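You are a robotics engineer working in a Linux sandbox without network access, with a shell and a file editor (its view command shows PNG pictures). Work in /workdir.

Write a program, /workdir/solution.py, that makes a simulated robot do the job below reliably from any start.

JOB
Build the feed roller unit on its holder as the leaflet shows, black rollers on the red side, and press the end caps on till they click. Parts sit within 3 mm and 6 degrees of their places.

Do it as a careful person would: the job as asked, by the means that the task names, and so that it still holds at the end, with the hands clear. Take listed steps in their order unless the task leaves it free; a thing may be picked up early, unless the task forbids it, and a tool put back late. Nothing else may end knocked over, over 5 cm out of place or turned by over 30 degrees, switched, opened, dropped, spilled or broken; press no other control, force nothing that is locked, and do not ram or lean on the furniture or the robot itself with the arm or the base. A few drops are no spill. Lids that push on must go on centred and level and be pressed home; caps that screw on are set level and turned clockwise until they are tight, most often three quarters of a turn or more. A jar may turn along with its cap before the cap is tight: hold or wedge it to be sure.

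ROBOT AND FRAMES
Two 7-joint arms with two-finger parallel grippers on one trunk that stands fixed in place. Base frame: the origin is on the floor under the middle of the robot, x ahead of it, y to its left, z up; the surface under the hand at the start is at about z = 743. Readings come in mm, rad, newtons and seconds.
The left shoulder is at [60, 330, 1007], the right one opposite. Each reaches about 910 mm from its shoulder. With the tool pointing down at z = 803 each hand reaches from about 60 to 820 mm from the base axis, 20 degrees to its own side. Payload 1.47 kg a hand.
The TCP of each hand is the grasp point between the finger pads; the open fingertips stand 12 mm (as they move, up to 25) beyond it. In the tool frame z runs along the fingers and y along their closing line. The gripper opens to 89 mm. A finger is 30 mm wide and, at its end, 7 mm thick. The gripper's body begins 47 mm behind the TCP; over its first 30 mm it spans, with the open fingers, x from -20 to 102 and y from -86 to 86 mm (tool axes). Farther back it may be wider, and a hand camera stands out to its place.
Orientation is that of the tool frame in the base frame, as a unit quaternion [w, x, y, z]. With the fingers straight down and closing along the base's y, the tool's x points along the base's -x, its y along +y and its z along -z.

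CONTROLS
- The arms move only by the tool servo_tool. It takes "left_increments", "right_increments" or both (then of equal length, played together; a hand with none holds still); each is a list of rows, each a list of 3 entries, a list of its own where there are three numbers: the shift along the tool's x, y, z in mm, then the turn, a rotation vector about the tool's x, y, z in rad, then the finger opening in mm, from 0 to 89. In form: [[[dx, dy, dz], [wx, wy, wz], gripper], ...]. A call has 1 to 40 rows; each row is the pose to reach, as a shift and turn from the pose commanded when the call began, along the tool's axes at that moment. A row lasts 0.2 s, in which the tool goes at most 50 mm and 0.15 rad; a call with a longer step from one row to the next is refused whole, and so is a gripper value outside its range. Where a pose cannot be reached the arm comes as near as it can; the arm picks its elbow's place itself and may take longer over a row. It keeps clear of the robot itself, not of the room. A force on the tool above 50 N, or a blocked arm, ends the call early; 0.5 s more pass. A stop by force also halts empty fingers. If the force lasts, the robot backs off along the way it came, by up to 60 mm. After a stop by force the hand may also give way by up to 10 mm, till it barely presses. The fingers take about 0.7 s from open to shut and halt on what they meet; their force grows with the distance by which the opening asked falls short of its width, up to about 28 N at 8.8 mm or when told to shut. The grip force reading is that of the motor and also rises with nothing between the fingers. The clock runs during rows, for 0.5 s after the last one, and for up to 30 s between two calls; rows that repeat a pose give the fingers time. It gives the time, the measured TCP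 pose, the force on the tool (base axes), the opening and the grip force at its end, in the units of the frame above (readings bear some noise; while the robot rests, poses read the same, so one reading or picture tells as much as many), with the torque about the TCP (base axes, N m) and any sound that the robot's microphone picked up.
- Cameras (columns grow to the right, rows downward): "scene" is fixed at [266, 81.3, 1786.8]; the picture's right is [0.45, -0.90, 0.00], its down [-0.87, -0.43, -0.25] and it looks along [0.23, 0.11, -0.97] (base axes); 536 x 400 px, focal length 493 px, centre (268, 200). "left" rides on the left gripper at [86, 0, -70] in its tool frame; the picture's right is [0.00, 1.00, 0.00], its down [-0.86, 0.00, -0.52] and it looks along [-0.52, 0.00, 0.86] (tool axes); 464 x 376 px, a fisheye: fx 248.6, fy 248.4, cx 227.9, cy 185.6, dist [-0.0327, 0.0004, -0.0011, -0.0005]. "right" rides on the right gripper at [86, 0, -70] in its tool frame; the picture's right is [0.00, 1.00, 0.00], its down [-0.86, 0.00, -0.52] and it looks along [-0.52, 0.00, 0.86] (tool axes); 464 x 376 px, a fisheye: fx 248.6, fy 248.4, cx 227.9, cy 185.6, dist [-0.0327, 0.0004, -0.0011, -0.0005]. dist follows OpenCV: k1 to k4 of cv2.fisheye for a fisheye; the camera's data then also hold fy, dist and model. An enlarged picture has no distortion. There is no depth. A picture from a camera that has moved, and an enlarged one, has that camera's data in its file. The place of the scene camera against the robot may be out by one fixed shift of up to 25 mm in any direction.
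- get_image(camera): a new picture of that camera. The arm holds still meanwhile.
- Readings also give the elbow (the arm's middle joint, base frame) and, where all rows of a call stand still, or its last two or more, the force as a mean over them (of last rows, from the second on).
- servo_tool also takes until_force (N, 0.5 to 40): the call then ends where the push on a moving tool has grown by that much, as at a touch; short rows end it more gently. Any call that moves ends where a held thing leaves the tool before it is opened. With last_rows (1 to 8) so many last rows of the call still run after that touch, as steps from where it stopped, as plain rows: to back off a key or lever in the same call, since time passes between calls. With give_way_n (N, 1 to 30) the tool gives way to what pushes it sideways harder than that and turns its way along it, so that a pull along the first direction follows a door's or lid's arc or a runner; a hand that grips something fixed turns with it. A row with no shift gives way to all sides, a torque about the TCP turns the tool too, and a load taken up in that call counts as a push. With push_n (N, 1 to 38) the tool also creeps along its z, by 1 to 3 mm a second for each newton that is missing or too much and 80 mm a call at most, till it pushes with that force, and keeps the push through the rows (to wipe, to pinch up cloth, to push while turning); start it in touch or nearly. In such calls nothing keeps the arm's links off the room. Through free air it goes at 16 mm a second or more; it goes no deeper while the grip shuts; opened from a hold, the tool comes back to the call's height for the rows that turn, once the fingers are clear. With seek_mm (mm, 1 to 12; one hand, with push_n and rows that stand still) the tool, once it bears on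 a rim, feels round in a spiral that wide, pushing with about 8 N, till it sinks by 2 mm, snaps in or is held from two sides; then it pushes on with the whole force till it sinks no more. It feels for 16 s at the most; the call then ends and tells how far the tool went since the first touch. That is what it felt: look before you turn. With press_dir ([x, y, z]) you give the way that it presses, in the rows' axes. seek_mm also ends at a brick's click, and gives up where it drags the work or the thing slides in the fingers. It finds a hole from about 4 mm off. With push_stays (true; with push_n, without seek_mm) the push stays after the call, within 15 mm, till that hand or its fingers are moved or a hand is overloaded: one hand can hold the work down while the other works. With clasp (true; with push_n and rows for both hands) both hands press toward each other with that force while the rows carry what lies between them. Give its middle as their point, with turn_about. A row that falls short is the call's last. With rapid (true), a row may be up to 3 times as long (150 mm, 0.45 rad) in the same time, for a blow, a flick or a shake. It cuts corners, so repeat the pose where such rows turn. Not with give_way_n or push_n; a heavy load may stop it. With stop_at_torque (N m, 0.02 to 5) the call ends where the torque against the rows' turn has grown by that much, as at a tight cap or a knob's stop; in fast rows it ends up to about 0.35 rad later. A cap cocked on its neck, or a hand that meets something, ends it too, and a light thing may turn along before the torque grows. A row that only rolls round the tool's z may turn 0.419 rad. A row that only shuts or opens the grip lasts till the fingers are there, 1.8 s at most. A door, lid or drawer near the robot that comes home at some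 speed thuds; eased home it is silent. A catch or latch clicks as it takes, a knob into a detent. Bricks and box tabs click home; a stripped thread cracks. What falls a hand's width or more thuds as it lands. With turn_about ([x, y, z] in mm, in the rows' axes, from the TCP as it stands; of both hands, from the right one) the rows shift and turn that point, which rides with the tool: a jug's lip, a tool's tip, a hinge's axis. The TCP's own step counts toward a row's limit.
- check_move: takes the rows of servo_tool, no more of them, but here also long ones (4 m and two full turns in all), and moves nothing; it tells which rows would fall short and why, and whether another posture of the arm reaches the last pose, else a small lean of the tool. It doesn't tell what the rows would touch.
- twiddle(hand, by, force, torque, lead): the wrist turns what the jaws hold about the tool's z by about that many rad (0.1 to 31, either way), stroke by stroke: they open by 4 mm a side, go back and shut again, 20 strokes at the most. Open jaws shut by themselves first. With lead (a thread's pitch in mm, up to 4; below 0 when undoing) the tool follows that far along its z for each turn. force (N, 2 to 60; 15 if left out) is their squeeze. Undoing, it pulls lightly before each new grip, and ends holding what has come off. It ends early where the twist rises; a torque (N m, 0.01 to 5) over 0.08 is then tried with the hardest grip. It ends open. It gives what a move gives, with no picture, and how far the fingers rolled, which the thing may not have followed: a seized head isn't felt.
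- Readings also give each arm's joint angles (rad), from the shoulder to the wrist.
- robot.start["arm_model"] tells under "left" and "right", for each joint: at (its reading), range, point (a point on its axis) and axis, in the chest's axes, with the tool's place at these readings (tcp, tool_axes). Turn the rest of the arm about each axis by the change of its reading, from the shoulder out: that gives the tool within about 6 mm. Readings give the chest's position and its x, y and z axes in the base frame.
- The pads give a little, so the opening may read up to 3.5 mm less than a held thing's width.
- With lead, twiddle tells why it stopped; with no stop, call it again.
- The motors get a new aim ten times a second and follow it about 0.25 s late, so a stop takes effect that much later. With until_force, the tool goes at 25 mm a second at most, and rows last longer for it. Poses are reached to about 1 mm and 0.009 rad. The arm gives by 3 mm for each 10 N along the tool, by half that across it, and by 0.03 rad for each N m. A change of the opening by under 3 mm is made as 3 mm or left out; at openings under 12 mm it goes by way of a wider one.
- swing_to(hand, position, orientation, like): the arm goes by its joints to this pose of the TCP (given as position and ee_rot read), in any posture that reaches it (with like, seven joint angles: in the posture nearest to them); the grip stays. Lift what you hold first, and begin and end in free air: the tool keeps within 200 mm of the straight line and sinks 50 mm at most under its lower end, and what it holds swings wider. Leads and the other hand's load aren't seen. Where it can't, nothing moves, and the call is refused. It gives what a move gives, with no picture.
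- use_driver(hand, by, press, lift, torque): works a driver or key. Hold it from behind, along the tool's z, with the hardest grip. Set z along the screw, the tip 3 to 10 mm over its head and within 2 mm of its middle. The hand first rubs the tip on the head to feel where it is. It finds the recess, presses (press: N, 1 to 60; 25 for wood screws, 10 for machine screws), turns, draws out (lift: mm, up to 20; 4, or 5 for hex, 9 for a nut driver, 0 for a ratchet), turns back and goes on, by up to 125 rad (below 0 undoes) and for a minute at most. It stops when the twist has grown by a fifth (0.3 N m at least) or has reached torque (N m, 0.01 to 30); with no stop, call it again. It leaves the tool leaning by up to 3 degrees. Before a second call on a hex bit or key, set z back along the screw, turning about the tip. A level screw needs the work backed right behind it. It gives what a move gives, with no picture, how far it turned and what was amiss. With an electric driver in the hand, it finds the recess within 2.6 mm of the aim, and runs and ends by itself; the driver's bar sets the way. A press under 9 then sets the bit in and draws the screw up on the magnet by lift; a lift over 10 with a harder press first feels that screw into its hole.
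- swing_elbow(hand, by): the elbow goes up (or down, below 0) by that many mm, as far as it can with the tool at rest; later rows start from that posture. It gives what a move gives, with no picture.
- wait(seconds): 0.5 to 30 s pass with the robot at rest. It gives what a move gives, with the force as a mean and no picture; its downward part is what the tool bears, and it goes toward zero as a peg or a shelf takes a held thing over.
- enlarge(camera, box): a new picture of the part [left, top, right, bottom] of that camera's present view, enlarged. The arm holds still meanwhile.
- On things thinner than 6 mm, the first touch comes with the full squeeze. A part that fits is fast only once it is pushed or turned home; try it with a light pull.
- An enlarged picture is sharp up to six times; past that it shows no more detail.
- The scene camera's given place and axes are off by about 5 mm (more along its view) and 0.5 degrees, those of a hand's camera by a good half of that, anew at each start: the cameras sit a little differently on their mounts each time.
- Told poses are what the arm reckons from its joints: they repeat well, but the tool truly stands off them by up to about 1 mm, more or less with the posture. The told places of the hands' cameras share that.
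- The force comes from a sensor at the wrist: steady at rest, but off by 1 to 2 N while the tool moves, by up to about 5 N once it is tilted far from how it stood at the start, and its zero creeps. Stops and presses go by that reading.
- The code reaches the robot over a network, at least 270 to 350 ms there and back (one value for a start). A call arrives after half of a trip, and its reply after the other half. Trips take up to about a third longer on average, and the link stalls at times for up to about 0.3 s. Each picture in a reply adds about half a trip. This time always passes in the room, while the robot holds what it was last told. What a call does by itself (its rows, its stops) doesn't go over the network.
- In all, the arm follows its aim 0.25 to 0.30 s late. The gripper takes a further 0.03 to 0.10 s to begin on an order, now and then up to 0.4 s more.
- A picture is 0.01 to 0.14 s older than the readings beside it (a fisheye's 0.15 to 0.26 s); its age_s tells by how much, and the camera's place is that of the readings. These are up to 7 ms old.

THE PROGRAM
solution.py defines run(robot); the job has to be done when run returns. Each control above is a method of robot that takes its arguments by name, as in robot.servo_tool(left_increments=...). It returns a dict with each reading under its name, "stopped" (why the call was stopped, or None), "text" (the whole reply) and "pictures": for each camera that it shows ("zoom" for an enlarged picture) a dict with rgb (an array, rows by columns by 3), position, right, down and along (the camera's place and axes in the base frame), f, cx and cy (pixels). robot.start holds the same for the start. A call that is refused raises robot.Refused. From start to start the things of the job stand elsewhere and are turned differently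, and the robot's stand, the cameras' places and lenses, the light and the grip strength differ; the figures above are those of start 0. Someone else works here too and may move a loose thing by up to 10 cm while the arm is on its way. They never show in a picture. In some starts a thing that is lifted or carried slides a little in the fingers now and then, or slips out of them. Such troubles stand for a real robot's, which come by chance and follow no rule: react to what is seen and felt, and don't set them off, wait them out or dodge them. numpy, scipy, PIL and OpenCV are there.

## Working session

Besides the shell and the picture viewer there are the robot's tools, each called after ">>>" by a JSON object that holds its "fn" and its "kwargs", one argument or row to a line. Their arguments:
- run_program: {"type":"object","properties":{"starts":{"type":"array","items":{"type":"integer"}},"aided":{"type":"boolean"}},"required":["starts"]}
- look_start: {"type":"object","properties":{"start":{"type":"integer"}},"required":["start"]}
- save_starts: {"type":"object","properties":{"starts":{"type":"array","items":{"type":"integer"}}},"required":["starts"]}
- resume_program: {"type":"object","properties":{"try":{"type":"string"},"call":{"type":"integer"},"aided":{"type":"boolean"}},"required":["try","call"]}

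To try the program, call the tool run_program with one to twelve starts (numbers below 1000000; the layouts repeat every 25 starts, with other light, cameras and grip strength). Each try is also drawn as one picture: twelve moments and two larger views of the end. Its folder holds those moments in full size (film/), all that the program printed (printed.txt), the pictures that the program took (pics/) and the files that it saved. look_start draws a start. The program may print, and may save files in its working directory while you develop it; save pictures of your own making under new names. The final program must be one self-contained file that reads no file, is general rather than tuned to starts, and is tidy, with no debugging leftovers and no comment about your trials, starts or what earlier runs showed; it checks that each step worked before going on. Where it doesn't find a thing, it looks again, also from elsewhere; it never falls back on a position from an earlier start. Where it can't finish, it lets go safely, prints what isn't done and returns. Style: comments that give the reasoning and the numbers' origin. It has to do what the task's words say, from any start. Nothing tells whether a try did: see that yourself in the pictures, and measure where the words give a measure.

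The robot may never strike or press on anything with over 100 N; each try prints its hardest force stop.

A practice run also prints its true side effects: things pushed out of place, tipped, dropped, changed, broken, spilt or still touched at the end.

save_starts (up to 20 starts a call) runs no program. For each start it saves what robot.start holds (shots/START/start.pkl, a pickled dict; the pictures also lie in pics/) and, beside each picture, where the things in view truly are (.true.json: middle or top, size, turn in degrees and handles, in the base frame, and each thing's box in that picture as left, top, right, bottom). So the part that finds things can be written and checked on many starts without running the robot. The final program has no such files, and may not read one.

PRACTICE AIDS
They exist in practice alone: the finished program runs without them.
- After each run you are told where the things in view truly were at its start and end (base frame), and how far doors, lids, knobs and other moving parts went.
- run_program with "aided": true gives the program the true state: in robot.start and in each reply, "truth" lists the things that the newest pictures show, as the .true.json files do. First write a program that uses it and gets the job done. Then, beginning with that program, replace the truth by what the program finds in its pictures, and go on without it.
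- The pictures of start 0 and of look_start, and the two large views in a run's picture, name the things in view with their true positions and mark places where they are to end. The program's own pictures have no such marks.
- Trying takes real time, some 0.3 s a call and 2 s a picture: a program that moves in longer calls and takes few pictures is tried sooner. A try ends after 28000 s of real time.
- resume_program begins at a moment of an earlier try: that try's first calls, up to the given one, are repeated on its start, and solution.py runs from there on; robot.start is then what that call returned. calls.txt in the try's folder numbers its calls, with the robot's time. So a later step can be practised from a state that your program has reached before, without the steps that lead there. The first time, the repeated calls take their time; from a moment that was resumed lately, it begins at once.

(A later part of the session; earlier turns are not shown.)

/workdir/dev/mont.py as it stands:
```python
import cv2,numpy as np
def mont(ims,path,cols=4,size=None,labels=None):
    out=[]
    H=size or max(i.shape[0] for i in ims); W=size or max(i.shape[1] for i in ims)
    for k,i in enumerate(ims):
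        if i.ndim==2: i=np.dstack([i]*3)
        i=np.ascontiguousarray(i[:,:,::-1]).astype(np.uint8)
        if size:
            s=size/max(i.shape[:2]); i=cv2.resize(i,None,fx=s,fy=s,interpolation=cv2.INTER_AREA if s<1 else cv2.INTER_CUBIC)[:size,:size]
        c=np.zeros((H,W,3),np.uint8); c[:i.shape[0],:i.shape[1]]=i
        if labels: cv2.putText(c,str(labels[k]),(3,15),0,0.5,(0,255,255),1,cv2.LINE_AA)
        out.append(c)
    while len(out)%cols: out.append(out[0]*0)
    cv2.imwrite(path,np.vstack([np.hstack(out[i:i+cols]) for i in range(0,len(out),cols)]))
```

```bash
cd /workdir && cat src/f_plan.py src/g_look.py
```

```text
# --------------------------------------------------------------------------------------
# Planning
# --------------------------------------------------------------------------------------

LEANS = np.radians([0, 7, 14, 21, 28, 35, 42])
AWKWARD = 7.0  # a plan that costs more is not worth it: the part is moved to a free spot first


class Hold:
    """How a part lies in the hand: its origin in the tool frame, and the lean at which it is upright."""

    def __init__(self, kind, origin, lean, cost=0.0):
        self.kind, self.origin, self.lean, self.cost = kind, origin, lean, cost
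        self.pose = Pose(origin, tool_pose([0, 0, 0, 0, lean]).R.T)

    def stance(self, point, azimuth):
        return stance_for(point, self.origin, azimuth, self.lean)

    def stances(self, pose, holder):
        """A plate is held across its width; a round part from any side, square to the holder among them."""
        count, axes = (2, pose.R) if self.kind is PLATE else (24, holder.R)
        return [self.stance(pose.p, heading(axes[:, 0]) + 2 * np.pi * i / count) for i in range(count)]

    def box(self):
        """The held part as one more box of the hand."""
        half = self.kind.length / 2
        corners = self.pose([(x, 0, z) for x in (-half, half) for z in (0, self.kind.height)])
        low, high = corners.min(0), corners.max(0)
        return np.array([low[0], high[0], 0, self.kind.width / 2, low[2], high[2]])


def grasp(kind, lean, offset=0.0):
    """The hold on an upright part that stands `offset` mm off the fingers' middle."""
    ahead, _, up = tool_pose([0, 0, 0, 0, lean]).R
    tip = finger_length(kind.width)
    # A leaning fingertip's edge slopes, so a flat part goes near its lower corner to be well covered.
    covered = 0.25 * kind.height / max(np.tan(lean), 1e-3)
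    if kind.is_rod:
        point = np.array([offset, 0, tip - 12])
    else:
        point = [-15, 0, tip] + ahead * (min(15, covered) + offset if kind is PLATE else min(15 + offset, covered))
    # Costs count in units of 10 degrees of lean.
    cost = np.degrees(lean) / 10 + abs(offset) / (20 if kind is PLATE else 6)
    return Hold(kind, point - GRIP_HEIGHT[kind] * up, lean, cost)


def holds(kind, offsets):
    return sorted((grasp(kind, lean, offset) for lean in LEANS for offset in offsets), key=lambda hold: hold.cost)


class Option:
    """One way to take a part or to leave it. `fall` is how far it slides by itself once let go."""

    def __init__(self, cost, stance=None, opening=None, fall=0.0):
        self.cost, self.stance, self.opening, self.fall = cost, stance, opening, fall


def cheapest(options):
    return min(options, key=lambda option: option.cost, default=Option(np.inf))


class Plan:
    def __init__(self, arm, thing, hold, take, leave):
        self.arm, self.thing, self.hold, self.take, self.leave = arm, thing, hold, take, leave
        self.cost = hold.cost + take.cost + leave.cost


def strain(arm, stance):
    """The cost of a stance that is far out, twisted, or cramped against the shoulder."""
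    twist, slack = abs(wrap(stance[3] - arm.outward(stance))), arm.slack(stance)
    return (twist / 2.2) ** 4 + max(50 - slack, 0) / 25 + max(slack - CRAMPED, 0) / 15 + (500 - slack) / 600


def sighting_stance(arm, stance, seat):
    """Above the seat and aside, so that the camera sees past the held part to where it is to go."""
    above = raised(stance, seat.travel + (90 if seat.kind is PILLAR else 30))  # the rollers would hide a pillar
    if not seat.kind.is_rod:
        ahead, aside, _ = turn_z(stance[3]).T
        above[:3] += 35 * np.copysign(1, aside @ (arm.shoulder - stance[:3])) * aside - 40 * ahead
    return above


class Scene:
    """What stands where, and how a hand gets about between it."""

    def __init__(self):
        self.table = 743.0  # as told, to some 10 mm, until the holder has been measured
        self.holder = None
        self.fixed = []  # the holder, the leaflet and what is built
        self.loose = []
        self.failed = []

    def stock(self, kind):
        return sorted((thing for thing in self.loose if thing.kind is kind), key=lambda thing: -thing.support)

    def is_ours(self, thing, picture):
        """Rules out the next bench's parts, drawings on the leaflet and parts that are built in."""
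        x, y, _ = np.abs(self.holder.local(thing.pose.p))
        if x > 510 or y > 360 or (x < 75 and y < 40):
            return False
        top = thing.pose([0, 0, thing.kind.height])
        sight = unit(picture.eye.p - top) if picture else UP
        screens = (other.bulk() for other in self.fixed if other.kind is not HOLDER)
        return all((np.linalg.norm(np.cross(b[:, :3] - top, sight), axis=1) - b[:, 3]).min() > 7 for b in screens)

    def note(self, seen):
        same = [t for t in self.stock(seen.kind) if np.linalg.norm(t.pose.p - seen.pose.p) < 0.7 * t.kind.width]
        if not same:
            self.loose.append(seen)
        elif seen.support > same[0].support:
            same[0].pose, same[0].support = seen.pose, seen.support

    def grudge(self, stance):
        """The extra cost of a stance that has failed before, so that a new try differs from the last."""
        return sum(2.0 for other in self.failed if np.linalg.norm(other[:3] - stance[:3]) < 2.5
                   and np.abs(wrap(other[3:] - stance[3:])).max() < 0.1)

    def obstacles(self, without=None):
        return np.vstack([np.zeros((0, 4))] + [t.bulk() for t in self.fixed + self.loose if t is not without])

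    @staticmethod
    def clearance(arm, stance, boxes, obstacles):
        """The least gap between the obstacles and the hand's boxes or the forearm (65 mm in radius)."""
        if not len(obstacles):
            return np.inf
        wrist = arm.wrist(stance)
        back, offsets = unit(arm.shoulder - wrist), obstacles[:, :3] - wrist
        along = np.clip(offsets @ back, 0, 200)
        gaps = np.linalg.norm(offsets - along[:, None] * back, axis=1) - 65
        near = np.linalg.norm(obstacles[:, :2] - stance[:2], axis=1) < 260
        points = tool_pose(stance).local(obstacles[near, :3])[:, None]
        points[..., 1] = np.abs(points[..., 1])
        outside = np.maximum(np.maximum(boxes[:, 0::2] - points, points - boxes[:, 1::2]), 0)
        gaps[near] = np.minimum(gaps[near], np.linalg.norm(outside, axis=2).min(1, initial=np.inf))
        return (gaps - obstacles[:, 3]).min()

    def at_mat(self, arm, hold, pose, obstacles):
        """The best way for a hand to get at a part with that pose on the mat or in its rack."""
        options, width = [], hold.kind.width
        for stance in hold.stances(pose, self.holder):
            if arm.reaches(stance, 6) and arm.reaches(raised(stance, 60 if hold.kind.is_rod else 30), 4):
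                for play in (22, 10):
                    gap = self.clearance(arm, stance, hand_boxes(width, width + play), obstacles)
                    if gap > 0.8:
                        cost = strain(arm, stance) + self.grudge(stance) + 12 / min(gap, 20) - 0.6 + (22 - play) / 12
                        options.append(Option(cost, stance, width + play))
                    if gap > 20:
                        break
        return cheapest(options)

    def at_seat(self, arm, hold, seat, obstacles):
        """The best way to bring a part to its seat: as far down as the hand can follow it."""
        pose, width, options = seat.pose(arm.holder), hold.kind.width, []
        obstacles = obstacles[obstacles[:, 2] > pose.p[2] + 1]
        boxes = hand_boxes(width, width + 8)
        boxes[:5, 2] = max(width / 2, 11)  # a shaft that runs through the part clears the fingers' insides
        for stance in hold.stances(pose, self.holder):
            if not (arm.reaches(stance) and arm.reaches(raised(stance, seat.travel + 20), 10)
                    and arm.slack(sighting_stance(arm, stance, seat)) > 0):
                continue
            # Rods have to be led all the way; other parts till they are well on the shaft.
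            for fall in np.arange(0, 1 if hold.kind.is_rod else max(seat.travel - hold.kind.height - 12, 1), 4):
                gap = self.clearance(arm, raised(stance, fall), boxes, obstacles)
                if gap > 4:
                    cost = strain(arm, raised(stance, seat.travel)) + self.grudge(stance) + fall / 20 + 3 / min(gap, 8)
                    options.append(Option(cost, stance, width + 8, fall))
                    break
        return cheapest(options)

    def plan(self, arms, things, seat):
        """The cheapest way for one hand to bring one of these things to the seat."""
        best, everything = Option(np.inf), self.obstacles()
        others = [self.obstacles(thing) for thing in things]
        for hold in holds(seat.kind, (0, -6, 6) if seat.kind is PILLAR else (0,)):
            for arm in arms:
                if hold.cost + 0.5 < best.cost:
                    take, thing = min(((self.at_mat(arm, hold, t.pose, o), t) for t, o in zip(things, others)),
                                      key=lambda pair: pair[0].cost)
                    if hold.cost + take.cost < best.cost:
                        best = cheapest([best, Plan(arm, thing, hold, take, self.at_seat(arm, hold, seat, everything))])
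        return best

    def awkward(self, arms, seats):
        """Rehearses the build and gives the things that no hand could fetch well when their turn comes."""
        trial, things = copy(self), []
        for seat in seats:
            stock = [thing for thing in trial.loose if thing.kind is seat.kind]
            if stock:
                plan = trial.plan(arms, stock, seat)
                used = plan.thing if np.isfinite(plan.cost) else stock[0]
                things += [used] * int(plan.cost > AWKWARD and not seat.kind.is_rod)
                trial.loose = [thing for thing in trial.loose if thing is not used]
            trial.fixed = trial.fixed + [Thing(seat.kind, seat.pose(self.holder))]
        return things

    def free_spots(self, kind):
        """Poses on the mat with room around them, those that both arms reach well first."""
        obstacles, spots = self.obstacles(), []
        length = (kind.length - kind.width) / 2
        for x in np.arange(-300, 301, 20):
            for y in np.arange(-100, 221, 20):
                pose = self.holder * Pose([x, y, -HOLDER_HEIGHT])
                room = min(np.linalg.norm(obstacles[:, :2] - pose([end, 0, 0])[:2], axis=1).min()
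                           for end in (-length, 0, length)) - kind.width / 2
                if room > 25:
                    spots.append((np.hypot(pose.p[0] - 450, pose.p[1]) - 5 * min(room, 60), pose))
        return [pose for _, pose in sorted(spots, key=lambda spot: spot[0])]

    def plan_relay(self, arms, thing):
        """A way to bring a thing to a free spot, for when no one hand can take it all the way."""
        best, obstacles = Option(np.inf), self.obstacles(thing)
        spots = self.free_spots(thing.kind)[:60:6]
        # By the very edge of the fingers, a part can be taken even from right beside the holder.
        for hold in holds(thing.kind, (0, -20, 20, -40, 40) if thing.kind is PLATE else (0, -6, 6, -9, 9, -12, 12)):
            for arm in arms:
                take = self.at_mat(arm, hold, thing.pose, obstacles) if hold.cost < best.cost else best
                if hold.cost + take.cost < best.cost:
                    leaves = (self.at_mat(arm, hold, spot, obstacles) for spot in spots)
                    leave = next((option for option in leaves if option.cost < 3), Option(np.inf))
                    best = cheapest([best, Plan(arm, thing, hold, take, leave)])
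        return best

    def route(self, arm, start, goal, boxes):
        """Up, across and down, as low as keeps 25 mm from everything: a part that slips out falls less far."""
        obstacles, routes = self.obstacles(), []
        lowest = max(start[2], goal[2])
        for height in np.arange(lowest, max(self.table + 400, lowest + 1), 20):
            up, over = raised(start, height - start[2]), raised(goal, height - goal[2])
            gap = min(self.clearance(arm, s, boxes, obstacles) for s in arm.path([up, over], 20))
            # Straight up from where a hand may stand is free, unless the arm's reach bends the way.
            for end, top in ((start, up), (goal, over)):
                bent = [s for s in arm.path([end, top], 20) if np.linalg.norm(s[:2] - end[:2]) > 3]
                gap = min([gap] + [3 * self.clearance(arm, s, boxes, obstacles) for s in bent])
            routes.append((gap, [up, over, goal]))
            if gap >= 25:
                break
        return max(routes, key=lambda route: route[0])[1]


# --------------------------------------------------------------------------------------
# Looking about
# --------------------------------------------------------------------------------------

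CONFIRMED = 0.35  # in a close view a part's outline has over half support, and bare mat next to none


class Bench:
    """Keeps the scene up to date and moves the hands through it, one at a time."""

    def __init__(self, robot):
        self.cell = Cell(robot)
        self.arms = self.cell.arms
        self.scene = Scene()

    def park(self, arm):
        """Takes a hand beside the work, out of the other arm's way, and straightens a wound-up arm."""
        rest = np.array([430.0, 600.0 * arm.sign, self.scene.table + 280, 0.6 * arm.sign, 0.0])
        wound_up = arm.wound_up()
        if np.linalg.norm(arm.pose.p - rest[:3]) > 30:
            arm.move(*self.scene.route(arm, arm.stance, rest, arm.boxes()))
        if wound_up or arm.wound_up():
            print('UNWIND', arm.side, arm.reading('joint angles'))  # dev
            arm.unwind(rest)

    def travel(self, arm, goal, hold=None):
        for other in self.arms:
            if other is not arm or (arm.wound_up() and not hold):
                self.park(other)
        boxes = np.vstack([arm.boxes(), hold.box()]) if hold else arm.boxes()
        if not arm.move(*self.scene.route(arm, arm.stance, arm.unwound(goal), boxes), settle=1):
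            raise Trouble(f"the {arm.side} hand was stopped on its way ({self.cell.readings['stopped']})")

    def view(self, arm, point, height, azimuth, lean):
        """The stance that has the camera `height` above the table and the point well ahead of the fingers."""
        sight = tool_pose([0, 0, 0, azimuth, lean]).R @ unit(np.array([-0.42, 0, 1]))
        eye = point + sight * (self.scene.table + height - point[2]) / sight[2]
        return stance_for(eye, arm.told_mount.p, azimuth, lean)

    def look_down(self, point):
        """Brings the nearer hand's camera over a point, high enough to see 185 mm around it."""
        arm = min(self.arms, key=lambda a: np.linalg.norm(point - a.shoulder))
        eye = np.r_[point[:2], self.scene.table + 380]
        stances = [stance_for(eye, arm.told_mount.p, arm.outward(eye) - arm.sign * a, 0.25) for a in (0, 0.8, 1.6)]
        arm.opening = 89.0
        self.travel(arm, min(stances, key=lambda stance: strain(arm, stance)))
        return arm

    def holder_pictures(self):
        yield from (Picture(data) for data in self.cell.robot.start["pictures"].values())
        for y in (0, 250, -250):
            yield self.look_down(np.array([520, y, self.scene.table])).snapshot()

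    def find_holder(self):
        for picture in self.holder_pictures():
            pose, support = holder_in(picture, self.scene.table + HOLDER_HEIGHT)
            if support > 0.85:
                self.scene.holder = pose
                return
        raise Trouble("the holder was not found")

    def calibrate(self, arm):
        """Looks at the holder from six sides to learn the camera's true mount and the holder's true place."""
        holder, views = self.scene.holder, []
        for lift in (0, 50):
            for side, lean, height in ((-2, 0, 290), (-1.2, 0.6, 300), (0, 0, 290), (0, 0.7, 380), (1.2, 0.6, 300),
                                       (2, 0, 290)):
                stances = [self.view(arm, holder.p, height + lift, arm.outward(holder.p) + arm.sign * side, share * lean)
                           for share in (1, 0.75, 0.5)]
                self.travel(arm, next((s for s in stances if arm.slack(s) < CRAMPED), stances[-1]))
                picture = arm.zoom(holder(HOLDER_CORNERS), 20)
                pose, support = holder_in(picture, holder.p[2])
                if support > 0.8:
                    views.append((picture, pose))
            if len(views) >= 5:
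                arm.mount, arm.holder, miss = calibrate(*zip(*views))
                print('CAL', arm.side, len(views), arm.mount.p, arm.holder.p, round(miss, 2))  # dev
                if miss < 0.6:
                    self.scene.holder, self.scene.table = arm.holder, arm.holder.p[2] - HOLDER_HEIGHT
                    return
        raise Trouble(f"the {arm.side} camera's views of the holder do not agree")

    def scan(self, point):
        """Notes what stands within some 140 mm of a point of the mat. Gives the camera's whole picture."""
        arm = self.look_down(point)
        whole = arm.snapshot()
        for x, y in ((-72, -65), (-72, 65), (72, -65), (72, 65)):
            picture = arm.zoom(point + self.scene.holder.R @ [x, y, 0], 115)
            middle = picture.on_plane(picture.size / 2, self.scene.table * UP)
            for thing in detect(picture, ON_THE_MAT, middle, 140):
                if self.scene.is_ours(thing, picture):
                    self.scene.note(thing)
        return whole

    def survey(self, shift=0.0):
        """Goes over the whole mat, which reaches some 400 mm to each side of the holder and 260 before and behind."""
        scene = self.scene
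        pictures = [self.scan(scene.holder([x + shift, y + shift, -HOLDER_HEIGHT]))
                    for x, y in ((290, 130), (290, -130), (0, -130), (0, 130), (-290, 130), (-290, -130))]
        print('SURVEY', [(t.kind.name[:7], t.pose.p[:2].round().tolist(), round(t.support, 2)) for t in scene.loose])  # dev
        return pictures

    def find_rods(self):
        """Looks at each rack from the side, where a shaft's tip and a pillar's stand well apart."""
        for rack in self.scene.stock(RACK):
            across = rack.pose.R[:, 1]
            arm = self.look_down(rack.pose.p - 80 * np.copysign(1, across[0]) * across)
            for foot in rack.pose([(x, 0, RACK_FLOOR) for x in (-RACK_X, RACK_X)]):
                TAG[0] = 'rod'  # dev
                picture = arm.zoom([foot + PILLAR.height * UP, foot + SHAFT.height * UP], 22)
                rod = max((Thing(kind, *locate(picture, kind.top_shape, [Pose(foot)], SLIDE, 5))
                           for kind in (SHAFT, PILLAR)), key=lambda thing: thing.support)
                print('ROD', rod.kind.name, rod.pose.p - foot, round(rod.support, 2)); SHOW(rod.kind.top_shape, rod.pose, picture)  # dev
                if rod.support > CONFIRMED:
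                    self.scene.note(rod)

    def search(self, kind, near):
        """Looks for a part that has gone: where it was last, then all over the mat from two sets of places."""
        for look in (lambda: self.scan(np.r_[near[:2], self.scene.table]), self.survey, lambda: self.survey(-50)):
            look()
            if kind.is_rod:
                self.find_rods()
            if self.scene.stock(kind):
                return
        raise GiveUp(f"no {kind.name} is to be seen")

    def set_up(self):
        scene = self.scene
        self.find_holder()
        for arm in self.arms[::-1]:
            self.calibrate(arm)
        scene.fixed.append(Thing(HOLDER, scene.holder.moved(-HOLDER_HEIGHT * UP)))
        pictures = self.survey()
        scene.fixed.append(Thing(LEAFLET, find_leaflet(pictures, scene.holder)[0]))
        scene.loose = [thing for thing in scene.loose if scene.is_ours(thing, None)]
        if any(len(scene.stock(kind)) < kind.count for kind in ON_THE_MAT):
            self.survey(-50)
        # What is seen more often than the kit has it is a chance match.
        scene.loose = [thing for kind in ON_THE_MAT for thing in scene.stock(kind)[:kind.count]]
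        self.find_rods()
```

```bash
cd /workdir && cat src/h_job.py; cat dev/rec.py dev/load.py dev/brief.sh
```

```text
# --------------------------------------------------------------------------------------
# The job
# --------------------------------------------------------------------------------------

TOUCH = 5.0  # N: well over the force sensor's error while the tool moves
# Where a part catches, it is tried this far ahead and aside; a hand camera is least sure of "ahead".
FEELERS = [(0, 0), (1.7, 0), (-1.7, 0), (0, 1.7), (0, -1.7), (3.4, 0), (-3.4, 0)]


class Job(Bench):
    def __init__(self, robot):
        super().__init__(robot)
        self.seats = leaflet_seats()  # those that are still to be filled
        self.carried = None  # the plan of the part that is in a hand
        self.last_seen = None  # where the part that is being worked on was last

    def reach(self, arm, stance, goal, hold=None):
        """Travels to a stance on the way to a goal, and makes sure that the arm got there."""
        self.travel(arm, stance, hold)
        if not arm.is_at(arm.within_reach(stance)):
            arm.move(stance, settle=2)
        if not arm.is_at(arm.within_reach(stance)):
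            self.scene.failed.append(goal)
            raise Trouble(f"the {arm.side} arm fell short")

    def confirm(self, arm, thing):
        """Measures a loose part afresh from close by."""
        kind, self.last_seen = thing.kind, thing.pose.p
        TAG[0] = 'pick ' + kind.name  # dev
        picture = arm.zoom(thing.pose([0, 0, kind.height]), kind.length / 2 + 15)
        pose, support = locate(picture, kind.top_shape, [thing.pose], kind.freedom, 8, slack=3)
        print('  look', pose.p, pose.p - thing.pose.p, round(support, 2)); SHOW(kind.top_shape, pose, picture)  # dev
        if support < CONFIRMED:
            self.scene.loose.remove(thing)
            raise Trouble(f"the {kind.name} is not where it was")
        thing.pose, thing.support = pose, support

    def take(self, plan):
        """Picks a part up. Someone may move it meanwhile, so the hand looks twice on its way down."""
        arm, thing, hold, scene = plan.arm, plan.thing, plan.hold, self.scene
        kind, stance = thing.kind, plan.take.stance
        twist = stance[3] - heading(thing.pose.R[:, 0])
        arm.opening = plan.take.opening
        above = kind.height - GRIP_HEIGHT[kind] + 25
        for height in (above + (40 if kind.is_rod else 100), above):
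            self.reach(arm, raised(stance, height), stance)
            self.confirm(arm, thing)
            stance = hold.stance(thing.pose.p, heading(thing.pose.R[:, 0]) + twist)
        arm.move(raised(stance, above - 5))
        arm.move(stance, step=4, settle=1, until_force=TOUCH)
        if arm.is_at(stance):
            arm.grip(0)
        if not arm.holds(kind):
            scene.failed.append(stance)
            arm.grip(plan.take.opening)
            arm.rise(above)
            raise Trouble(f"the fingers did not get hold of the {kind.name}")
        scene.loose.remove(thing)
        self.carried = plan
        arm.rise(30 if kind.is_rod else 12, step=6)
        self.check_grip()

    def check_grip(self):
        if not self.carried.arm.holds(self.carried.thing.kind):
            raise Trouble(f"the {self.carried.thing.kind.name} slipped out of the fingers")

    def measure_hold(self):
        """Sees how the carried part really lies in the fingers. Tells whether that is about as it was thought to."""
        self.check_grip()
        arm, hold, tool = self.carried.arm, self.carried.hold, self.carried.arm.pose
        kind, guess = hold.kind, tool * hold.pose
        ahead, aside, up = guess.R.T
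        # Between the pads a part can slide ahead or down, and swing about the point where they press.
        pivot = GRIP_HEIGHT[kind] * up
        swing = np.r_[np.cross(pivot, aside), aside]
        freedom = shifts(0.5, aside) + shifts(0.5 if kind.is_rod else 2, ahead, up) + [0.1 * swing]
        TAG[0] = 'held ' + kind.name  # dev
        picture = arm.zoom(guess([[0, 0, 0], [0, 0, min(kind.height, 30)]]), kind.length / 2 + 12)
        pose, support = locate(picture, kind.held_shape, [guess], freedom, 2, slack=4)
        if support < 0.7:
            guesses = [guess.moved(-down * up).nudged(angle * swing)
                       for down in (0, 2.5, 5) for angle in np.linspace(-0.3, 0.3, 31 if kind.is_rod else 9)]
            pose, support = max((pose, support), locate(picture, kind.held_shape, guesses, freedom,
                                                        1.5 if kind.is_rod else 8, slack=3, tries=5), key=lambda r: r[1])
        print('  held', guess.local(pose.p), np.degrees(pose.R[:, 2] @ ahead).round(1), round(support, 2))  # dev
        SHOW(kind.held_shape, pose, picture); REC[-1]['guess'] = (guess.p, guess.R)  # dev
        if support < CONFIRMED:
            raise Trouble(f"the {kind.name} cannot be made out between the fingers")
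        seen = tool.inverse() * pose
        self.carried.hold = Hold(kind, seen.p, np.arctan2(seen.R[0, 2], -seen.R[2, 2]))
        return np.linalg.norm(seen.p - hold.origin) < 3 and abs(self.carried.hold.lean - hold.lean) < 0.035

    def let_go(self, opening):
        self.carried.arm.grip(opening)
        self.carried = None

    def set_down(self, leave):
        """Stands the carried part on the mat, or a rod in its rack."""
        plan, azimuth = self.carried, leave.stance[3]
        arm, thing = plan.arm, plan.thing
        pose = tool_pose(leave.stance) * plan.hold.pose
        self.travel(arm, raised(leave.stance, 30), plan.hold)
        with suppress(Trouble):
            self.measure_hold()
        self.check_grip()
        stance = plan.hold.stance(pose.p, azimuth)
        arm.move(raised(stance, 28 if thing.kind.is_rod else 10))
        arm.move(raised(stance, -3), step=2, until_force=TOUCH)
        self.let_go(leave.opening)
        thing.pose, self.last_seen = pose, pose.p
        self.scene.loose.append(thing)
        arm.rise(thing.kind.height - GRIP_HEIGHT[thing.kind] + 25)

    def relay(self, thing):
        """Moves a part to a free spot. Room may be tight, so it is first measured from right above."""
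        self.confirm(self.look_down(thing.pose.p), thing)
        plan = self.scene.plan_relay(self.arms, thing)
        if not np.isfinite(plan.cost):
            raise Trouble(f"no hand can get at the {thing.kind.name}")
        print('RELAY', thing.kind.name, plan.arm.side, plan.hold.origin, plan.take.stance, plan.leave.stance, round(plan.cost, 1))  # dev
        self.take(plan)
        self.set_down(plan.leave)

    def sight(self, arm, seat):
        """Where the seat is, and the mouth above it, as this arm has them in its present posture."""
        TAG[0] = 'holder'  # dev
        picture = arm.zoom(arm.holder(HOLDER_CORNERS), 5)
        holder, support = fit([picture], holder_shape, arm.holder, shifts(1, *np.eye(3)))
        print('  holder', holder.p - arm.holder.p, round(support, 2)); SHOW(holder_shape, holder, picture)  # dev
        if support < CONFIRMED:
            holder = arm.holder  # mostly hidden by now; it is bolted down
        end = seat.pose(holder).p
        if seat.kind.is_rod:
            return end, end + seat.travel * UP
        # A shaft has play in its hole, so its tip may stand a millimetre or two off.
        sways = []
        for x in [seat.x] if seat.x else [SHAFT_X, -SHAFT_X]:
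            shaft = holder * Pose([x, 0, -HOLE_DEPTH])
            TAG[0] = 'tip'  # dev
            picture = arm.zoom(shaft([0, 0, SHAFT.height - 5]), 14)
            pose, support = locate(picture, SHAFT.top_shape, [shaft], SLIDE, 5, slack=3)
            print('  tip', pose.p - shaft.p, round(support, 2)); SHOW(SHAFT.top_shape, pose, picture)  # dev
            if support > CONFIRMED:
                sways.append(pose.p - shaft.p)
        if not sways:
            raise Trouble("the shaft's tip is not to be seen")
        return end, end + seat.travel * UP + np.mean(sways, 0)

    def feel_down(self, goal, step, force, feelers):
        """Lowers the carried part; where it catches, lifts it a little and tries beside. Tells whether it got there."""
        arm = self.carried.arm
        for ahead, aside in feelers:
            target = goal + np.r_[turn_z(goal[3]) @ [ahead, aside, 0], 0, 0]
            if ahead or aside:
                arm.rise(3)
                arm.move(raised(target, arm.pose.p[2] - goal[2]))
            arm.move(target, step=step, until_force=force)
            self.check_grip()
            if arm.pose.p[2] < goal[2] + 2.5:
                return True
        return False

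    def put(self, seat):
        """Threads the carried part on its shaft or into its hole, leads it down and lets it go."""
        plan, scene = self.carried, self.scene
        arm, leave = plan.arm, plan.leave
        for _ in range(4):
            self.reach(arm, sighting_stance(arm, leave.stance, seat), leave.stance, plan.hold)
            if self.measure_hold():
                break
            leave = scene.at_seat(arm, plan.hold, seat, scene.obstacles())
            if not np.isfinite(leave.cost):
                raise Trouble(f"the {seat.kind.name} has slid too far in the fingers")
        scene.failed.append(leave.stance)
        end, mouth = (plan.hold.stance(point, leave.stance[3]) for point in self.sight(arm, seat))
        arm.move(raised(mouth, arm.pose.p[2] - mouth[2]), raised(mouth, 6), settle=1)
        arm.move(raised(mouth, 3), settle=1)
        self.check_grip()
        # 13 mm takes a part past the shaft's thin tip and onto its full width.
        if not (arm.is_at(raised(mouth, 3))
                and self.feel_down(raised(mouth, -min(13, seat.travel - 3)), 1.5, TOUCH, FEELERS)):
            arm.rise(30, step=5)
            raise Trouble(f"the {seat.kind.name} does not go on")
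        if seat.travel > 16:
            self.feel_down(raised(end, max(leave.fall, 3)), 5, 2 * TOUCH, FEELERS[:5])
        if not leave.fall:
            arm.move(raised(end, -1.5), step=1, until_force=TOUCH)
        print('  put left', round(arm.pose.p[2] - end[2], 1), 'planned', leave.fall)  # dev
        self.let_go(leave.opening)
        arm.rise(arm.holder.p[2] + TIP_Z + 45 - arm.pose.p[2])

    def height_off(self, arm, seat):
        """How far above its seat a part is, seen from the side; None if it is not on the way to it at all."""
        kind, home = seat.kind, seat.pose(arm.holder)
        arm.opening = 89.0
        for along in (0, np.copysign(60, seat.x)):
            eye = arm.holder([seat.x + along, 140, 255])
            stances = [stance_for(eye, arm.told_mount.p, heading(home.R[:, 0]) + a, 0) for a in (0, np.pi)]
            self.travel(arm, min(stances, key=lambda stance: strain(arm, stance)))
            for low in np.arange(0, seat.travel, 30):
                TAG[0] = 'inspect ' + seat.name[5:]  # dev
                picture = arm.zoom(home([[0, 0, low], [0, 0, low + 30]]) + kind.height * UP, kind.length / 2 + 12)
                guesses = [home.moved(height * UP) for height in np.arange(low, low + 30, 3)]
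                pose, support = locate(picture, kind.top_shape, guesses, SLIDE, 2.5, slack=2.5)
                # The part lies on the line of sight that fits; of that line, take the point over the seat.
                ray = pose([0, 0, kind.height]) - picture.eye.p
                top = picture.eye.p + ray * ((home.p - picture.eye.p)[:2] @ ray[:2]) / (ray[:2] @ ray[:2])
                print('  seated', home.local(top) - kind.height * UP, round(support, 2)); SHOW(kind.top_shape, pose, picture)  # dev
                if support > 0.42:
                    return top[2] - kind.height - home.p[2]
        return None

    def press_cap(self, seat):
        """Presses a cap with the shut fingertips, harder and harder, till it clicks."""
        scene, tip = self.scene, finger_length(0)
        obstacles = scene.obstacles(scene.fixed[-1])
        # A leaning hand presses with its lower corner.
        points = [Hold(CAP, np.array([-14 if lean else 0, 0, tip]) - CAP.height * tool_pose([0, 0, 0, 0, lean]).R[2],
                       lean, 2 * np.degrees(lean) / 10) for lean in LEANS[:4]]
        plan = cheapest(Plan(arm, None, hold, Option(0), scene.at_seat(arm, hold, seat, obstacles))
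                        for arm in self.arms for hold in points)
        if not np.isfinite(plan.cost):
            raise GiveUp("no hand can get over the cap")
        arm, home, clicks = plan.arm, plan.leave.stance, self.cell.clicks
        scene.failed.append(home)
        arm.opening = 0.0
        self.reach(arm, raised(home, 25), home)
        arm.move(raised(home, 7), settle=2)
        idle, mark = arm.reading("force"), arm.sent
        # The arm gives by 0.5 mm for each N, and sideways too, so each step aims at the cap's middle again.
        # Push fits take up to 35 N, and a call stops at 50.
        for _ in range(14):
            force = (arm.reading("force") - idle)[2]
            if self.cell.clicks > clicks or force > 41 or arm.pose.p[2] < home[2] - 4:
                break
            arm.move(raised(home, arm.pose.p[2] - home[2] - (3.5 if force < 30 else 2)), step=1.5)
        print('  press', arm.side, round(force, 1), arm.pose.p - home[:3], self.cell.clicks - clicks)  # dev
        arm.retrace(mark)
        arm.rise(20)

    def fetch(self, seat):
        """Takes a part for the seat into a hand that can bring it there."""
        scene = self.scene
        if not scene.stock(seat.kind):
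            self.search(seat.kind, self.last_seen)
        plan = scene.plan(self.arms, scene.stock(seat.kind), seat)
        if plan.cost > AWKWARD + 3 and not seat.kind.is_rod:
            self.relay(plan.thing if np.isfinite(plan.cost) else scene.stock(seat.kind)[0])
            plan = scene.plan(self.arms, scene.stock(seat.kind), seat)
        if not np.isfinite(plan.cost):
            raise Trouble(f"no hand can bring the {seat.kind.name} to the holder")
        print('SEAT', seat.name, plan.arm.side, plan.take.stance, plan.leave.stance, plan.leave.fall, round(plan.cost, 1), 't', self.cell.readings['clock'])  # dev
        self.take(plan)
        return plan.arm

    def recover(self):
        """Empties the hand after a trouble, and looks at the mat where the part was last."""
        plan, scene = self.carried, self.scene
        if plan and plan.arm.holds(plan.thing.kind):
            spots = [plan.thing.pose] if plan.thing.kind.is_rod else scene.free_spots(plan.thing.kind)[:60:6]
            leave = cheapest(scene.at_mat(plan.arm, plan.hold, spot, scene.obstacles()) for spot in spots)
            with suppress(Trouble):
                self.set_down(leave if np.isfinite(leave.cost) else plan.take)
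        if self.carried:
            self.last_seen = plan.arm.pose.p
            self.let_go(plan.take.opening)
            print('LOST', plan.thing.kind.name, self.last_seen); TAG[0] = 'lost'; plan.arm.snapshot()  # dev
        self.scan(np.r_[self.last_seen[:2], scene.table])

    def fill(self, seat):
        scene, clicks = self.scene, self.cell.clicks
        part = Thing(seat.kind, seat.pose(scene.holder))
        for _ in range(6):
            try:
                arm = self.fetch(seat)
                self.put(seat)
            except Trouble as trouble:
                print(f"{seat.name}: {trouble}; trying again")
                self.recover()
                continue
            scene.fixed.append(part)
            height = self.height_off(arm, seat)
            if height is None:
                scene.fixed.remove(part)
                self.last_seen = part.pose.p
                continue
            if height > 5.5:
                raise GiveUp(f"the {seat.kind.name} sticks {height:.0f} mm above its seat")
            if seat.kind is CAP:
                for _ in range(3):
                    if self.cell.clicks == clicks:
                        self.press_cap(seat)
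                if self.cell.clicks == clicks:
                    raise GiveUp("the cap does not click")
            return
        raise GiveUp("it failed again and again")

    def build(self):
        self.set_up()
        self.last_seen = self.scene.holder.p
        for thing in self.scene.awkward(self.arms, self.seats):
            for _ in range(3):
                try:
                    if thing in self.scene.loose:
                        self.relay(thing)
                    break
                except Trouble as trouble:
                    print(f"making room: {trouble}")
                    self.recover()
        while self.seats:
            self.fill(self.seats[0])
            self.seats.pop(0)


def run(robot):
    job = Job(robot)
    JOB.append(job)  # dev
    try:
        job.build()
        print("The feed roller unit is built, and both end caps clicked.")
    except (GiveUp, Trouble) as reason:
        print(f"Stopped: {reason}. Not done: " + "; ".join(seat.name for seat in job.seats))
    for arm in job.arms:
        with suppress(Trouble):
            job.park(arm)

# ---- dev only: record all pictures and calls
import pickle, time, builtins, traceback
np.set_printoptions(precision=2,suppress=True,linewidth=200,legacy='1.25')
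REC=[]; TAG=['']; JOB=[]
_call=Cell.call
def _rec_call(self,control,**a):
    r=_call(self,control,**a)
    for c,p in r.get('pictures',{}).items():
        h=a.get('camera')
        REC.append(dict(tag=TAG[0],n=len(self.replies),hand=h,pic={k:v for k,v in p.items() if k!='rgb'},name=c,read={k:v for k,v in self.readings.items() if k.startswith(h)},truth=r.get('truth'),show=[]))
    if control not in('enlarge','get_image'):
        TAG[0]=''
        h=a.get('hand') or ('left' if 'left_increments' in a else 'right')
        g=lambda k:np.array(r.get(h+'_'+k,0))
        print('    .',len(self.replies),control[:5],h[0],len(a.get(h+'_increments',[])),{k:v for k,v in a.items() if 'incr' not in k and control=='servo_tool'},g('position'),'F',g('force'),'w',g('width'),g('gripper_force'),'q',g('joint angles'),(r['stopped'] or '')[:90],*re.findall('heard.*',r['text']))
        builtins.print(len(self.replies),r['text'],file=_TXT,flush=True)
    return r
Cell.call=_rec_call
def SHOW(shape,pose,picture):
    o=shape(pose.local(picture.eye.p))
    if len(o):
        px,n=picture.draw(o,pose); REC[-1]['show'].append((px,picture.pair(px,n,1.2)[1],pose.p,pose.R))
_LOG=open('log.txt','w'); _TXT=open('text.txt','w')
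def print(*a,**k):
    builtins.print(*a,file=_LOG,flush=True)
    if str(a[0]).startswith(('Stopped','The feed')): builtins.print(a[0][:130])
_run=run
def run(robot):
    try: _run(robot)
    except Exception: print(traceback.format_exc()); builtins.print(traceback.format_exc()[-600:])
    finally:
        pickle.dump(dict(rec=REC,arms={a.side:(a.mount.p,a.mount.R,a.holder.p,a.holder.R) for a in JOB[0].arms if a.holder}),open('log.pkl','wb'))
import os; os.environ["OPENBLAS_NUM_THREADS"]="1"
import glob,sys,pickle,json
sys.path.insert(0,'/workdir/dev')
from mont import mont
for _f in sorted(glob.glob('/workdir/src/*.py')): exec(compile(open(_f).read(),_f,'exec'))
np.set_printoptions(precision=2,suppress=True,linewidth=170)
def overlay(pic,items,edges=False,k=1):
    im=cv2.resize(pic.rgb,None,fx=k,fy=k,interpolation=cv2.INTER_CUBIC)
    if edges:
        for x,y in (pic.edges[0]+.5)*k-.5: im[int(np.clip(round(y),0,im.shape[0]-1)),int(np.clip(round(x),0,im.shape[1]-1))]=(0,255,255)
    for shape,pose in items:
        o=shape(pose.local(pic.eye.p)); px,n=pic.draw(o,pose); _,g=pic.pair(px,n,1.2)
        for (x,y),gg in zip((px+.5)*k-.5,g): cv2.circle(im,(int(round(x)),int(round(y))),1,(0,255,0) if gg else (255,0,255),-1)
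    return im
def loadrun(name):
    d=f'/workdir/runs/{name}'
    L=pickle.load(open(d+'/log.pkl','rb'))
    files=sorted([f for f in glob.glob(d+'/pics/*.png') if '/000_' not in f],key=lambda f:int(f.split('/')[-1].split('_')[0]))
    assert len(files)>=len(L['rec']),(len(files),len(L['rec']))
    for r,f in zip(L['rec'],files[len(files)-len(L['rec']):]): r['file']=f; r['arms']=L['arms']
    return L
def pic(r):
    a=r['arms'].get(r['hand'])
    return Picture(dict(r['pic'],rgb=cv2.imread(r['file'])[:,:,::-1].copy()),Pose(a[0],a[1]) if a else None)
def holder_of(r):
    a=r['arms'][r['hand']]; return Pose(a[2],a[3])
def toolpose(r):
    h=r['hand']; return Pose(r['read'][h+'_position'],Rotation.from_quat(np.roll(r['read'][h+'_ee_rot'],-1)).as_matrix())
def shown(r,k=1):
    im=cv2.imread(r['file'])[:,:,::-1].copy()
    for px,g,*_ in r.get('show',[]):
        for (x,y),gg in zip(px,g): cv2.circle(im,(int(round(x)),int(round(y))),2,(0,255,0) if gg else (255,0,255),-1)
    return im
def sheet(name,pred,cols=6,size=300,path='/workdir/tmp/a.png',raw=False,sl=slice(None)):
    R=[r for r in loadrun(name)['rec'] if (pred(r) if callable(pred) else r['tag'].startswith(pred))][sl]
    mont([pic(r).rgb if raw else shown(r) for r in R],path,cols,size,['%d %s'%(r['n'],r['tag'][:24]) for r in R])
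#!/bin/sh
# short view of unusual events
for r in "$@"; do echo "== $r"; grep -v '^    \.\|^  \|^SEAT\|^UNWIND\|^SURVEY' /workdir/runs/$r/log.txt | cut -c1-150 | sed 's/  */ /g' | awk '/^ROD/{printf "%s:%s ",$2,$NF;next} /^CAL/{printf "cal%s:%s ",$3,$NF;next} {print}'; done
```

View /workdir/start0/pics/000_scene.png

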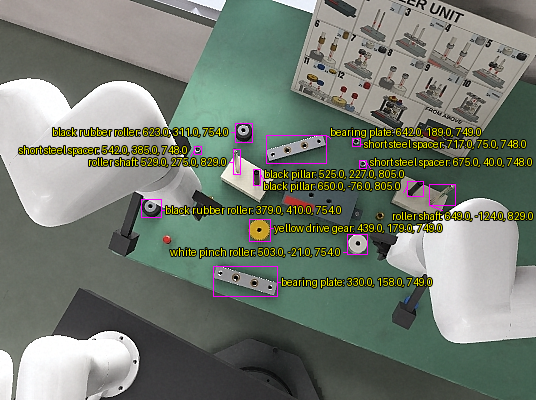

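```bash
cd /workdir && ls runs/011_start24 && sh dev/brief.sh 011_start2 011_start6 011_start15 011_start22 011_start24; cat dev/t_plan.py; cat dev/stats.py
```

```text
calls.txt
film
film.png
log.pkl
log.txt
pics
printed.txt
solution.py
text.txt
== 011_start2
cal6:0.17 cal6:0.19 pillar:0.18 pillar:0.23 shaft:0.84 pillar:0.73 RELAY short steel spacer right [-12.69 0. 28.15] [732.62 -2.89 763.8 7.26 0.24] [473.55 63.67 763.8 7. 0.24] 6.6
making room: the short steel spacer is not where it was
shaft:0.08 pillar:0.72 pillar:0.17 pillar:0.28 pillar:0.06 pillar:0.72 pillar:0.18 pillar:0.24 pillar:0.07 pillar:0.7 pillar:0.17 pillar:0.26 Stopped: no shaft is to be seen. Not done: step 2: shaft on the plain side; step 3: bearing plate; step 4: short steel spacer on the red side; step 4:
== 011_start6
cal6:0.18 cal6:0.16 pillar:0.88 shaft:0.81 shaft:0.34 pillar:0.31 RELAY white roller left [ 0. 0. 30.83] [691.92 138.04 763.61 6.52 0. ] [ 483.09 -122.93 763.61 5.47 0. ] 2.2
pillar:0.88 shaft:0.16 shaft:0.4 pillar:0.28 step 3: bearing plate: the left hand was stopped on its way (stopped in row 5 (left hand): the held thing left the tool; the commanded pose is now the
LOST bearing plate [483.2 194.1 914.1]
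shaft:0.14 shaft:0.09 shaft:0.15 pillar:0.26 shaft:0.12 shaft:0.1 shaft:0.11 pillar:0.33 shaft:0.14 shaft:0.08 pillar:0.08 pillar:0.68 The feed roller unit is built, and both end caps clicked.
== 011_start15
cal6:0.22 cal6:0.22 shaft:0.76 pillar:0.65 shaft:0.41 shaft:0.23 RELAY short steel spacer left [-9.35 0. 28.21] [732.85 28.83 775.89 6.5 0.12] [456.8 -0.49 775.89 5.71 0.12] 6.1
RELAY blue wheel right [-4.05 0. 30.51] [733.2 -32.96 777.33 6.24 0.24] [511.14 37.49 777.33 7.02 0.24] 3.9
step 2: shaft on the plain side: the shaft is not where it was; trying again
shaft:0.12 pillar:0.69 pillar:0.72 shaft:0.78 The feed roller unit is built, and both end caps clicked.
== 011_start22
cal6:0.14 cal6:0.15 pillar:0.87 shaft:0.92 pillar:0.28 shaft:0.43 RELAY short steel spacer right [12. 0. 27.5] [554.99 -76.94 761.5 6.18 0. ] [431.51 -10.98 761.5 6.97 0. ] 5.4
making room: the short steel spacer is not where it was
RELAY end cap right [ 6. 0. 27.5] [556.39 -15.23 761.51 6.18 0. ] [436.16 -7.18 761.51 6.97 0. ] 2.8
step 2: shaft on the red side: the shaft is not where it was; trying again
pillar:0.84 pillar:0.08 shaft:0.82 pillar:0.81 RELAY short steel spacer right [12. 0. 27.5] [555.09 -76.72 761.5 6.18 0. ] [497.25 42.68 761.5 6.97 0. ] 5.6
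step 8: short steel spacer on the plain side: the short steel spacer is not where it was; trying again
RELAY short steel spacer right [12. 0. 27.5] [555.01 -76.88 761.5 6.18 0. ] [495.23 22.78 761.5 6.97 0. ] 5.5
step 8: short steel spacer on the plain side: the short steel spacer is not where it was; trying again
RELAY short steel spacer right [12. 0. 27.5] [555.06 -76.75 761.5 6.18 0. ] [495.23 22.78 761.5 6.97 0. ] 5.6
step 8: short steel spacer on the plain side: the short steel spacer is not where it was; trying again
RELAY short steel spacer right [12. 0. 27.5] [555.1 -76.95 761.5 6.18 0. ] [495.23 22.78 761.5 6.97 0. ] 5.6
step 8: short steel spacer on the plain side: the short steel spacer is not where it was; trying again
RELAY short steel spacer right [12. 0. 27.5] [554.92 -76.63 761.5 6.18 0. ] [495.23 22.78 761.5 6.97 0. ] 5.4
step 8: short steel spacer on the plain side: the short steel spacer is not where it was; trying again
RELAY short steel spacer right [12. 0. 27.5] [555.03 -76.86 761.5 6.18 0. ] [495.23 22.78 761.5 6.97 0. ] 5.5
step 8: short steel spacer on the plain side: the short steel spacer is not where it was; trying again
Stopped: it failed again and again. Not done: step 8: short steel spacer on the plain side; step 9: pillar on the red side; step 9: pillar on the plai
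== 011_start24
cal6:0.18 cal6:0.14 shaft:0.83 pillar:0.82 pillar:0.79 shaft:0.87 RELAY bearing plate left [ 0. 0. 27.78] [566.24 36.65 762.1 4.67 0. ] [440.5 276.51 762.1 4.81 0. ] 1.1
RELAY short steel spacer right [-12.02 0. 29.41] [790.29 -32.31 765.94 6.64 0.49] [500.37 39.51 765.94 6.9 0.49] 4.4
RELAY short steel spacer right [-12.69 0. 28.15] [743.35 3.67 764.71 6.38 0.24] [570.97 10.39 764.71 6.9 0.24] 14.4
step 6: long brass spacer on the plain side: the left hand was stopped on its way (stopped in row 8 (left hand): the held thing left the tool; the com
LOST long brass spacer [693.8 113.1 953.8]
Stopped: no long brass spacer is to be seen. Not done: step 6: long brass spacer on the plain side; step 7: black roller on the red side; step 7: whit
from load import *
import time
class FakeArm(Arm):
    def __init__(s,side,H): s.side=side; s.sign=1 if side=='left' else -1; s.shoulder=np.array([60,330*s.sign,1007.]); s.holder=H
def scene_of(i):
    s=pickle.load(open(f'/workdir/shots/{i}/start.pkl','rb'))
    T=json.load(open(f'/workdir/shots/{i}/pics/000_scene.true.json'))['things']
    tz=T[2]['foot_top_z'][0]
    a=pickle.load(open('/workdir/dev/scenes.pkl','rb'))[i]; H=Pose(a[0],a[1])
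    S=Scene(); S.table=tz; S.holder=H
    S.fixed=[Thing(HOLDER,H.moved(-26*UP)),Thing(LEAFLET,Pose(a[2],a[3]))]
    for t in T:
        k=[k for k in ON_THE_MAT+(SHAFT,PILLAR) if all(w in t['name'] for w in k.name.split())][0]
        S.loose.append(Thing(k,Pose([*t['centre'][:2],t['foot_top_z'][0]],turn_z(np.radians(t['yaw'])))))
    for a,b in ((0,1),(9,10)):
        d=S.loose[a].pose.p-S.loose[b].pose.p
        S.loose.append(Thing(RACK,Pose((S.loose[a].pose.p+S.loose[b].pose.p)/2-12*UP,turn_z(heading(d)))))
    return S,[FakeArm('left',H),FakeArm('right',H)]
if __name__=='__main__':
  for i in map(int,sys.argv[1:]):
    S,arms=scene_of(i); t0=time.time(); out=[]
    for t in S.awkward(arms,leaflet_seats()):
        r=S.plan_relay(arms,t); out.append('[%s %s %.1f'%(t.kind.name[:5],S.holder.local(t.pose.p)[:2].round(),r.cost))
        if np.isfinite(r.cost):
            t.pose=tool_pose(r.leave.stance)*r.hold.pose; out[-1]+=' %s%d x%.0f]'%(r.arm.side[0],round(np.degrees(r.hold.lean)),r.hold.origin[0])
    for seat in leaflet_seats():
        th=[t for t in S.loose if t.kind is seat.kind]
        if th:
            p=S.plan(arms,th,seat)
            if np.isfinite(p.cost):
                out.append('%s%d/%d%s'%(p.arm.side[0],round(np.degrees(p.hold.lean)),p.leave.fall,'(%.0f)'%p.cost if p.cost>6 else '')); S.loose.remove(p.thing)
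            else:
                r=S.plan_relay(arms,th[0]); out.append('RELAY %s %.1f'%(seat.kind.name[-6:],r.cost)); S.loose.remove(th[0])
        S.fixed.append(Thing(seat.kind,seat.pose(S.holder)))
    print(i,'%.0fs'%(time.time()-t0),' '.join(out),flush=True)
import sys,re,glob,numpy as np,collections
np.set_printoptions(precision=2,suppress=True,linewidth=200)
S=collections.defaultdict(list)
for d in sorted(sum([glob.glob('/workdir/runs/'+a+'*') for a in sys.argv[1:]],[])):
    kind=''
    for l in open(d+'/log.txt'):
        m=re.match(r'(SEAT step \d+:|RELAY) (.*?) (on the|left|right)',l)
        if m: kind=m.group(2)[:10]
        w=l.split()
        if l.startswith('  ') and w[0] in('look','held','holder','tip','put','seated','press'):
            v=[float(x) for x in re.findall(r'-?\d+\.?\d*',l)]
            S[w[0],kind if w[0] in('held','seated','look') else ''].append(v)
            odd={'held':lambda:max(map(abs,v[:3]))>2.2 or abs(v[3])>2.5 or v[4]<0.6,'tip':lambda:max(map(abs,v[:2]))>2 or v[3]<0.6,'put':lambda:abs(v[0]-v[1])>(4 if 'cap' in kind else 2),'seated':lambda:abs(v[2])>(4.5 if 'cap' in kind else 2.5) or v[3]<0.47,'press':lambda:v[0]>30 or v[-1]!=1,'look':lambda:0.2<v[-1]<0.5 or (v[-1]>0.3 and max(map(abs,v[3:5]))>3),'holder':lambda:v[3]>0.35 and max(map(abs,v[:3]))>1.3}[w[0]]()
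            if odd: print(d.split('_')[-1],kind,re.sub(' +',' ',l.strip()))
if '-q' not in sys.argv:
  for k in sorted(S):
    a=np.array(S[k])
    if k[0]=='look': a=a[a[:,-1]>0.35][:,-1:]
    if k[0]=='put': a=a[:,:1]-a[:,1:]
    print(*k,len(a),re.sub(' +',' ',f'{a.min(0)} {a.max(0)}'))
```

```bash
cd /workdir && grep -n -B9 -A2 "^LOST" runs/011_start24/log.txt | cut -c1-230 | sed 's/  */ /g'; echo; grep -n -B9 -A2 "^LOST" runs/011_start6/log.txt | cut -c1-230| sed 's/  */ /g'; cat runs/011_start24/printed.txt | cut -c1-1500
```

```text
290- . 308 servo l 7 {} [701.9 127.4 806.1] F [0.6 0. 0.9] w 36.8 0.0 q [ 0.59 0.76 -0.27 1.52 -0.19 0.69 1.16] 
291- look [707.91 131.39 734.32] [-0.22 -0.12 0. ] 0.97
292- . 310 servo l 1 {} [703. 126.7 800.9] F [0.5 0.1 0.4] w 36.8 0.0 q [ 0.59 0.78 -0.27 1.51 -0.2 0.69 1.17] 
293- . 311 servo l 9 {'until_force': 5.0} [702.2 127.7 769.1] F [0.6 0.3 0.4] w 36.8 0.0 q [ 0.58 0.83 -0.27 1.53 -0.2 0.61 1.19] 
294- . 312 servo l 2 {} [702.2 127.7 769.1] F [0.8 0.1 0.6] w 14.8 28.0 q [ 0.58 0.83 -0.27 1.53 -0.2 0.61 1.19] 
295- . 313 servo l 2 {} [702.3 127.7 781.2] F [0.7 0.1 0.3] w 14.8 27.7 q [ 0.59 0.81 -0.27 1.52 -0.2 0.65 1.18] 
296- . 314 servo l 13 {} [693.8 113.1 953.8] F [0.8 0.1 0.6] w 0.0 22.3 q [ 0.61 0.56 -0.26 1.41 -0.19 0.98 1.08] stopped in row 8 (left hand): the held thing left the tool; the commanded pose is now the heard: thud
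297-step 6: long brass spacer on the plain side: the left hand was stopped on its way (stopped in row 8 (left hand): the held thing left the tool; the commanded pose is now the measured one); trying again
298- . 315 servo l 2 {} [693.8 112.8 953.7] F [ 0.8 -0.2 0.6] w 36.8 0.1 q [ 0.61 0.56 -0.26 1.41 -0.19 0.98 1.08] heard: thud, thud
299:LOST long brass spacer [693.8 113.1 953.8]
300- . 317 servo l 14 {} [ 631. 135.5 1026.2] F [0.7 0. 0.8] w 88.8 0.1 q [ 0.4 0.23 -0.07 1.66 0.02 1. -0.01] 
301- . 323 servo l 4 {} [ 631.1 135.6 1026.2] F [0.1 0.1 0.7] w 88.8 0.1 q [ 0.39 0.23 -0.07 1.66 0.03 1. -0.02] 

109- . 149 servo l 7 {} [485.6 194.2 794.9] F [-0.2 0.5 0.2] w 48.3 0.0 q [ 0.11 0.22 0.2 2.33 -0.07 0.59 0.42] 
110- look [485.09 193.64 732.78] [-0.24 -0.1 0. ] 0.91
111- . 151 servo l 1 {} [486. 193.2 789.8] F [0.3 0.6 0.3] w 48.3 0.0 q [ 0.11 0.23 0.19 2.33 -0.08 0.58 0.43] 
112- . 152 servo l 9 {'until_force': 5.0} [484.1 194.1 760.4] F [0. 0.3 0.2] w 48.3 0.1 q [ 0.13 0.31 0.18 2.33 -0.11 0.52 0.45] 
113- . 153 servo l 2 {} [484. 194.2 760.4] F [-0.5 0.4 0.5] w 25.9 27.9 q [ 0.12 0.31 0.18 2.33 -0.11 0.52 0.45] 
114- . 154 servo l 2 {} [484. 194.4 771.8] F [-0.3 0.3 -1.2] w 25.9 27.9 q [ 0.11 0.28 0.19 2.33 -0.09 0.54 0.43] 
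115- . 155 servo l 20 {} [483.2 194.1 914.1] F [-0.1 0.3 -0.1] w 0.0 23.1 q [ 0.1 -0.02 0.21 2.22 0. 0.95 0.37] stopped in row 5 (left hand): the held thing left the tool; the commanded pose is now the 
116-step 3: bearing plate: the left hand was stopped on its way (stopped in row 5 (left hand): the held thing left the tool; the commanded pose is now the measured one); trying again
117- . 156 servo l 2 {} [483.7 193.9 914.2] F [0.1 0.2 0.1] w 48.0 0.0 q [ 0.1 -0.01 0.21 2.21 0. 0.95 0.37] 
118:LOST bearing plate [483.2 194.1 914.1]
119- . 158 servo l 11 {} [ 419.3 215.6 1023.7] F [0. 0.1 0.2] w 88.3 0.2 q [ 0.17 -0.55 0.11 2.46 0.08 0.98 -0.07] 
120-SEAT step 3: bearing plate left [482.14 30.36 760.56 4.42 0. ] [626.62 137.45 786.56 4.95 0. ] 60.0 4.8 t 312.1
Stopped: no long brass spacer is to be seen. Not done: step 6: long brass spacer on the plain side; step 7: black roller on the re
```

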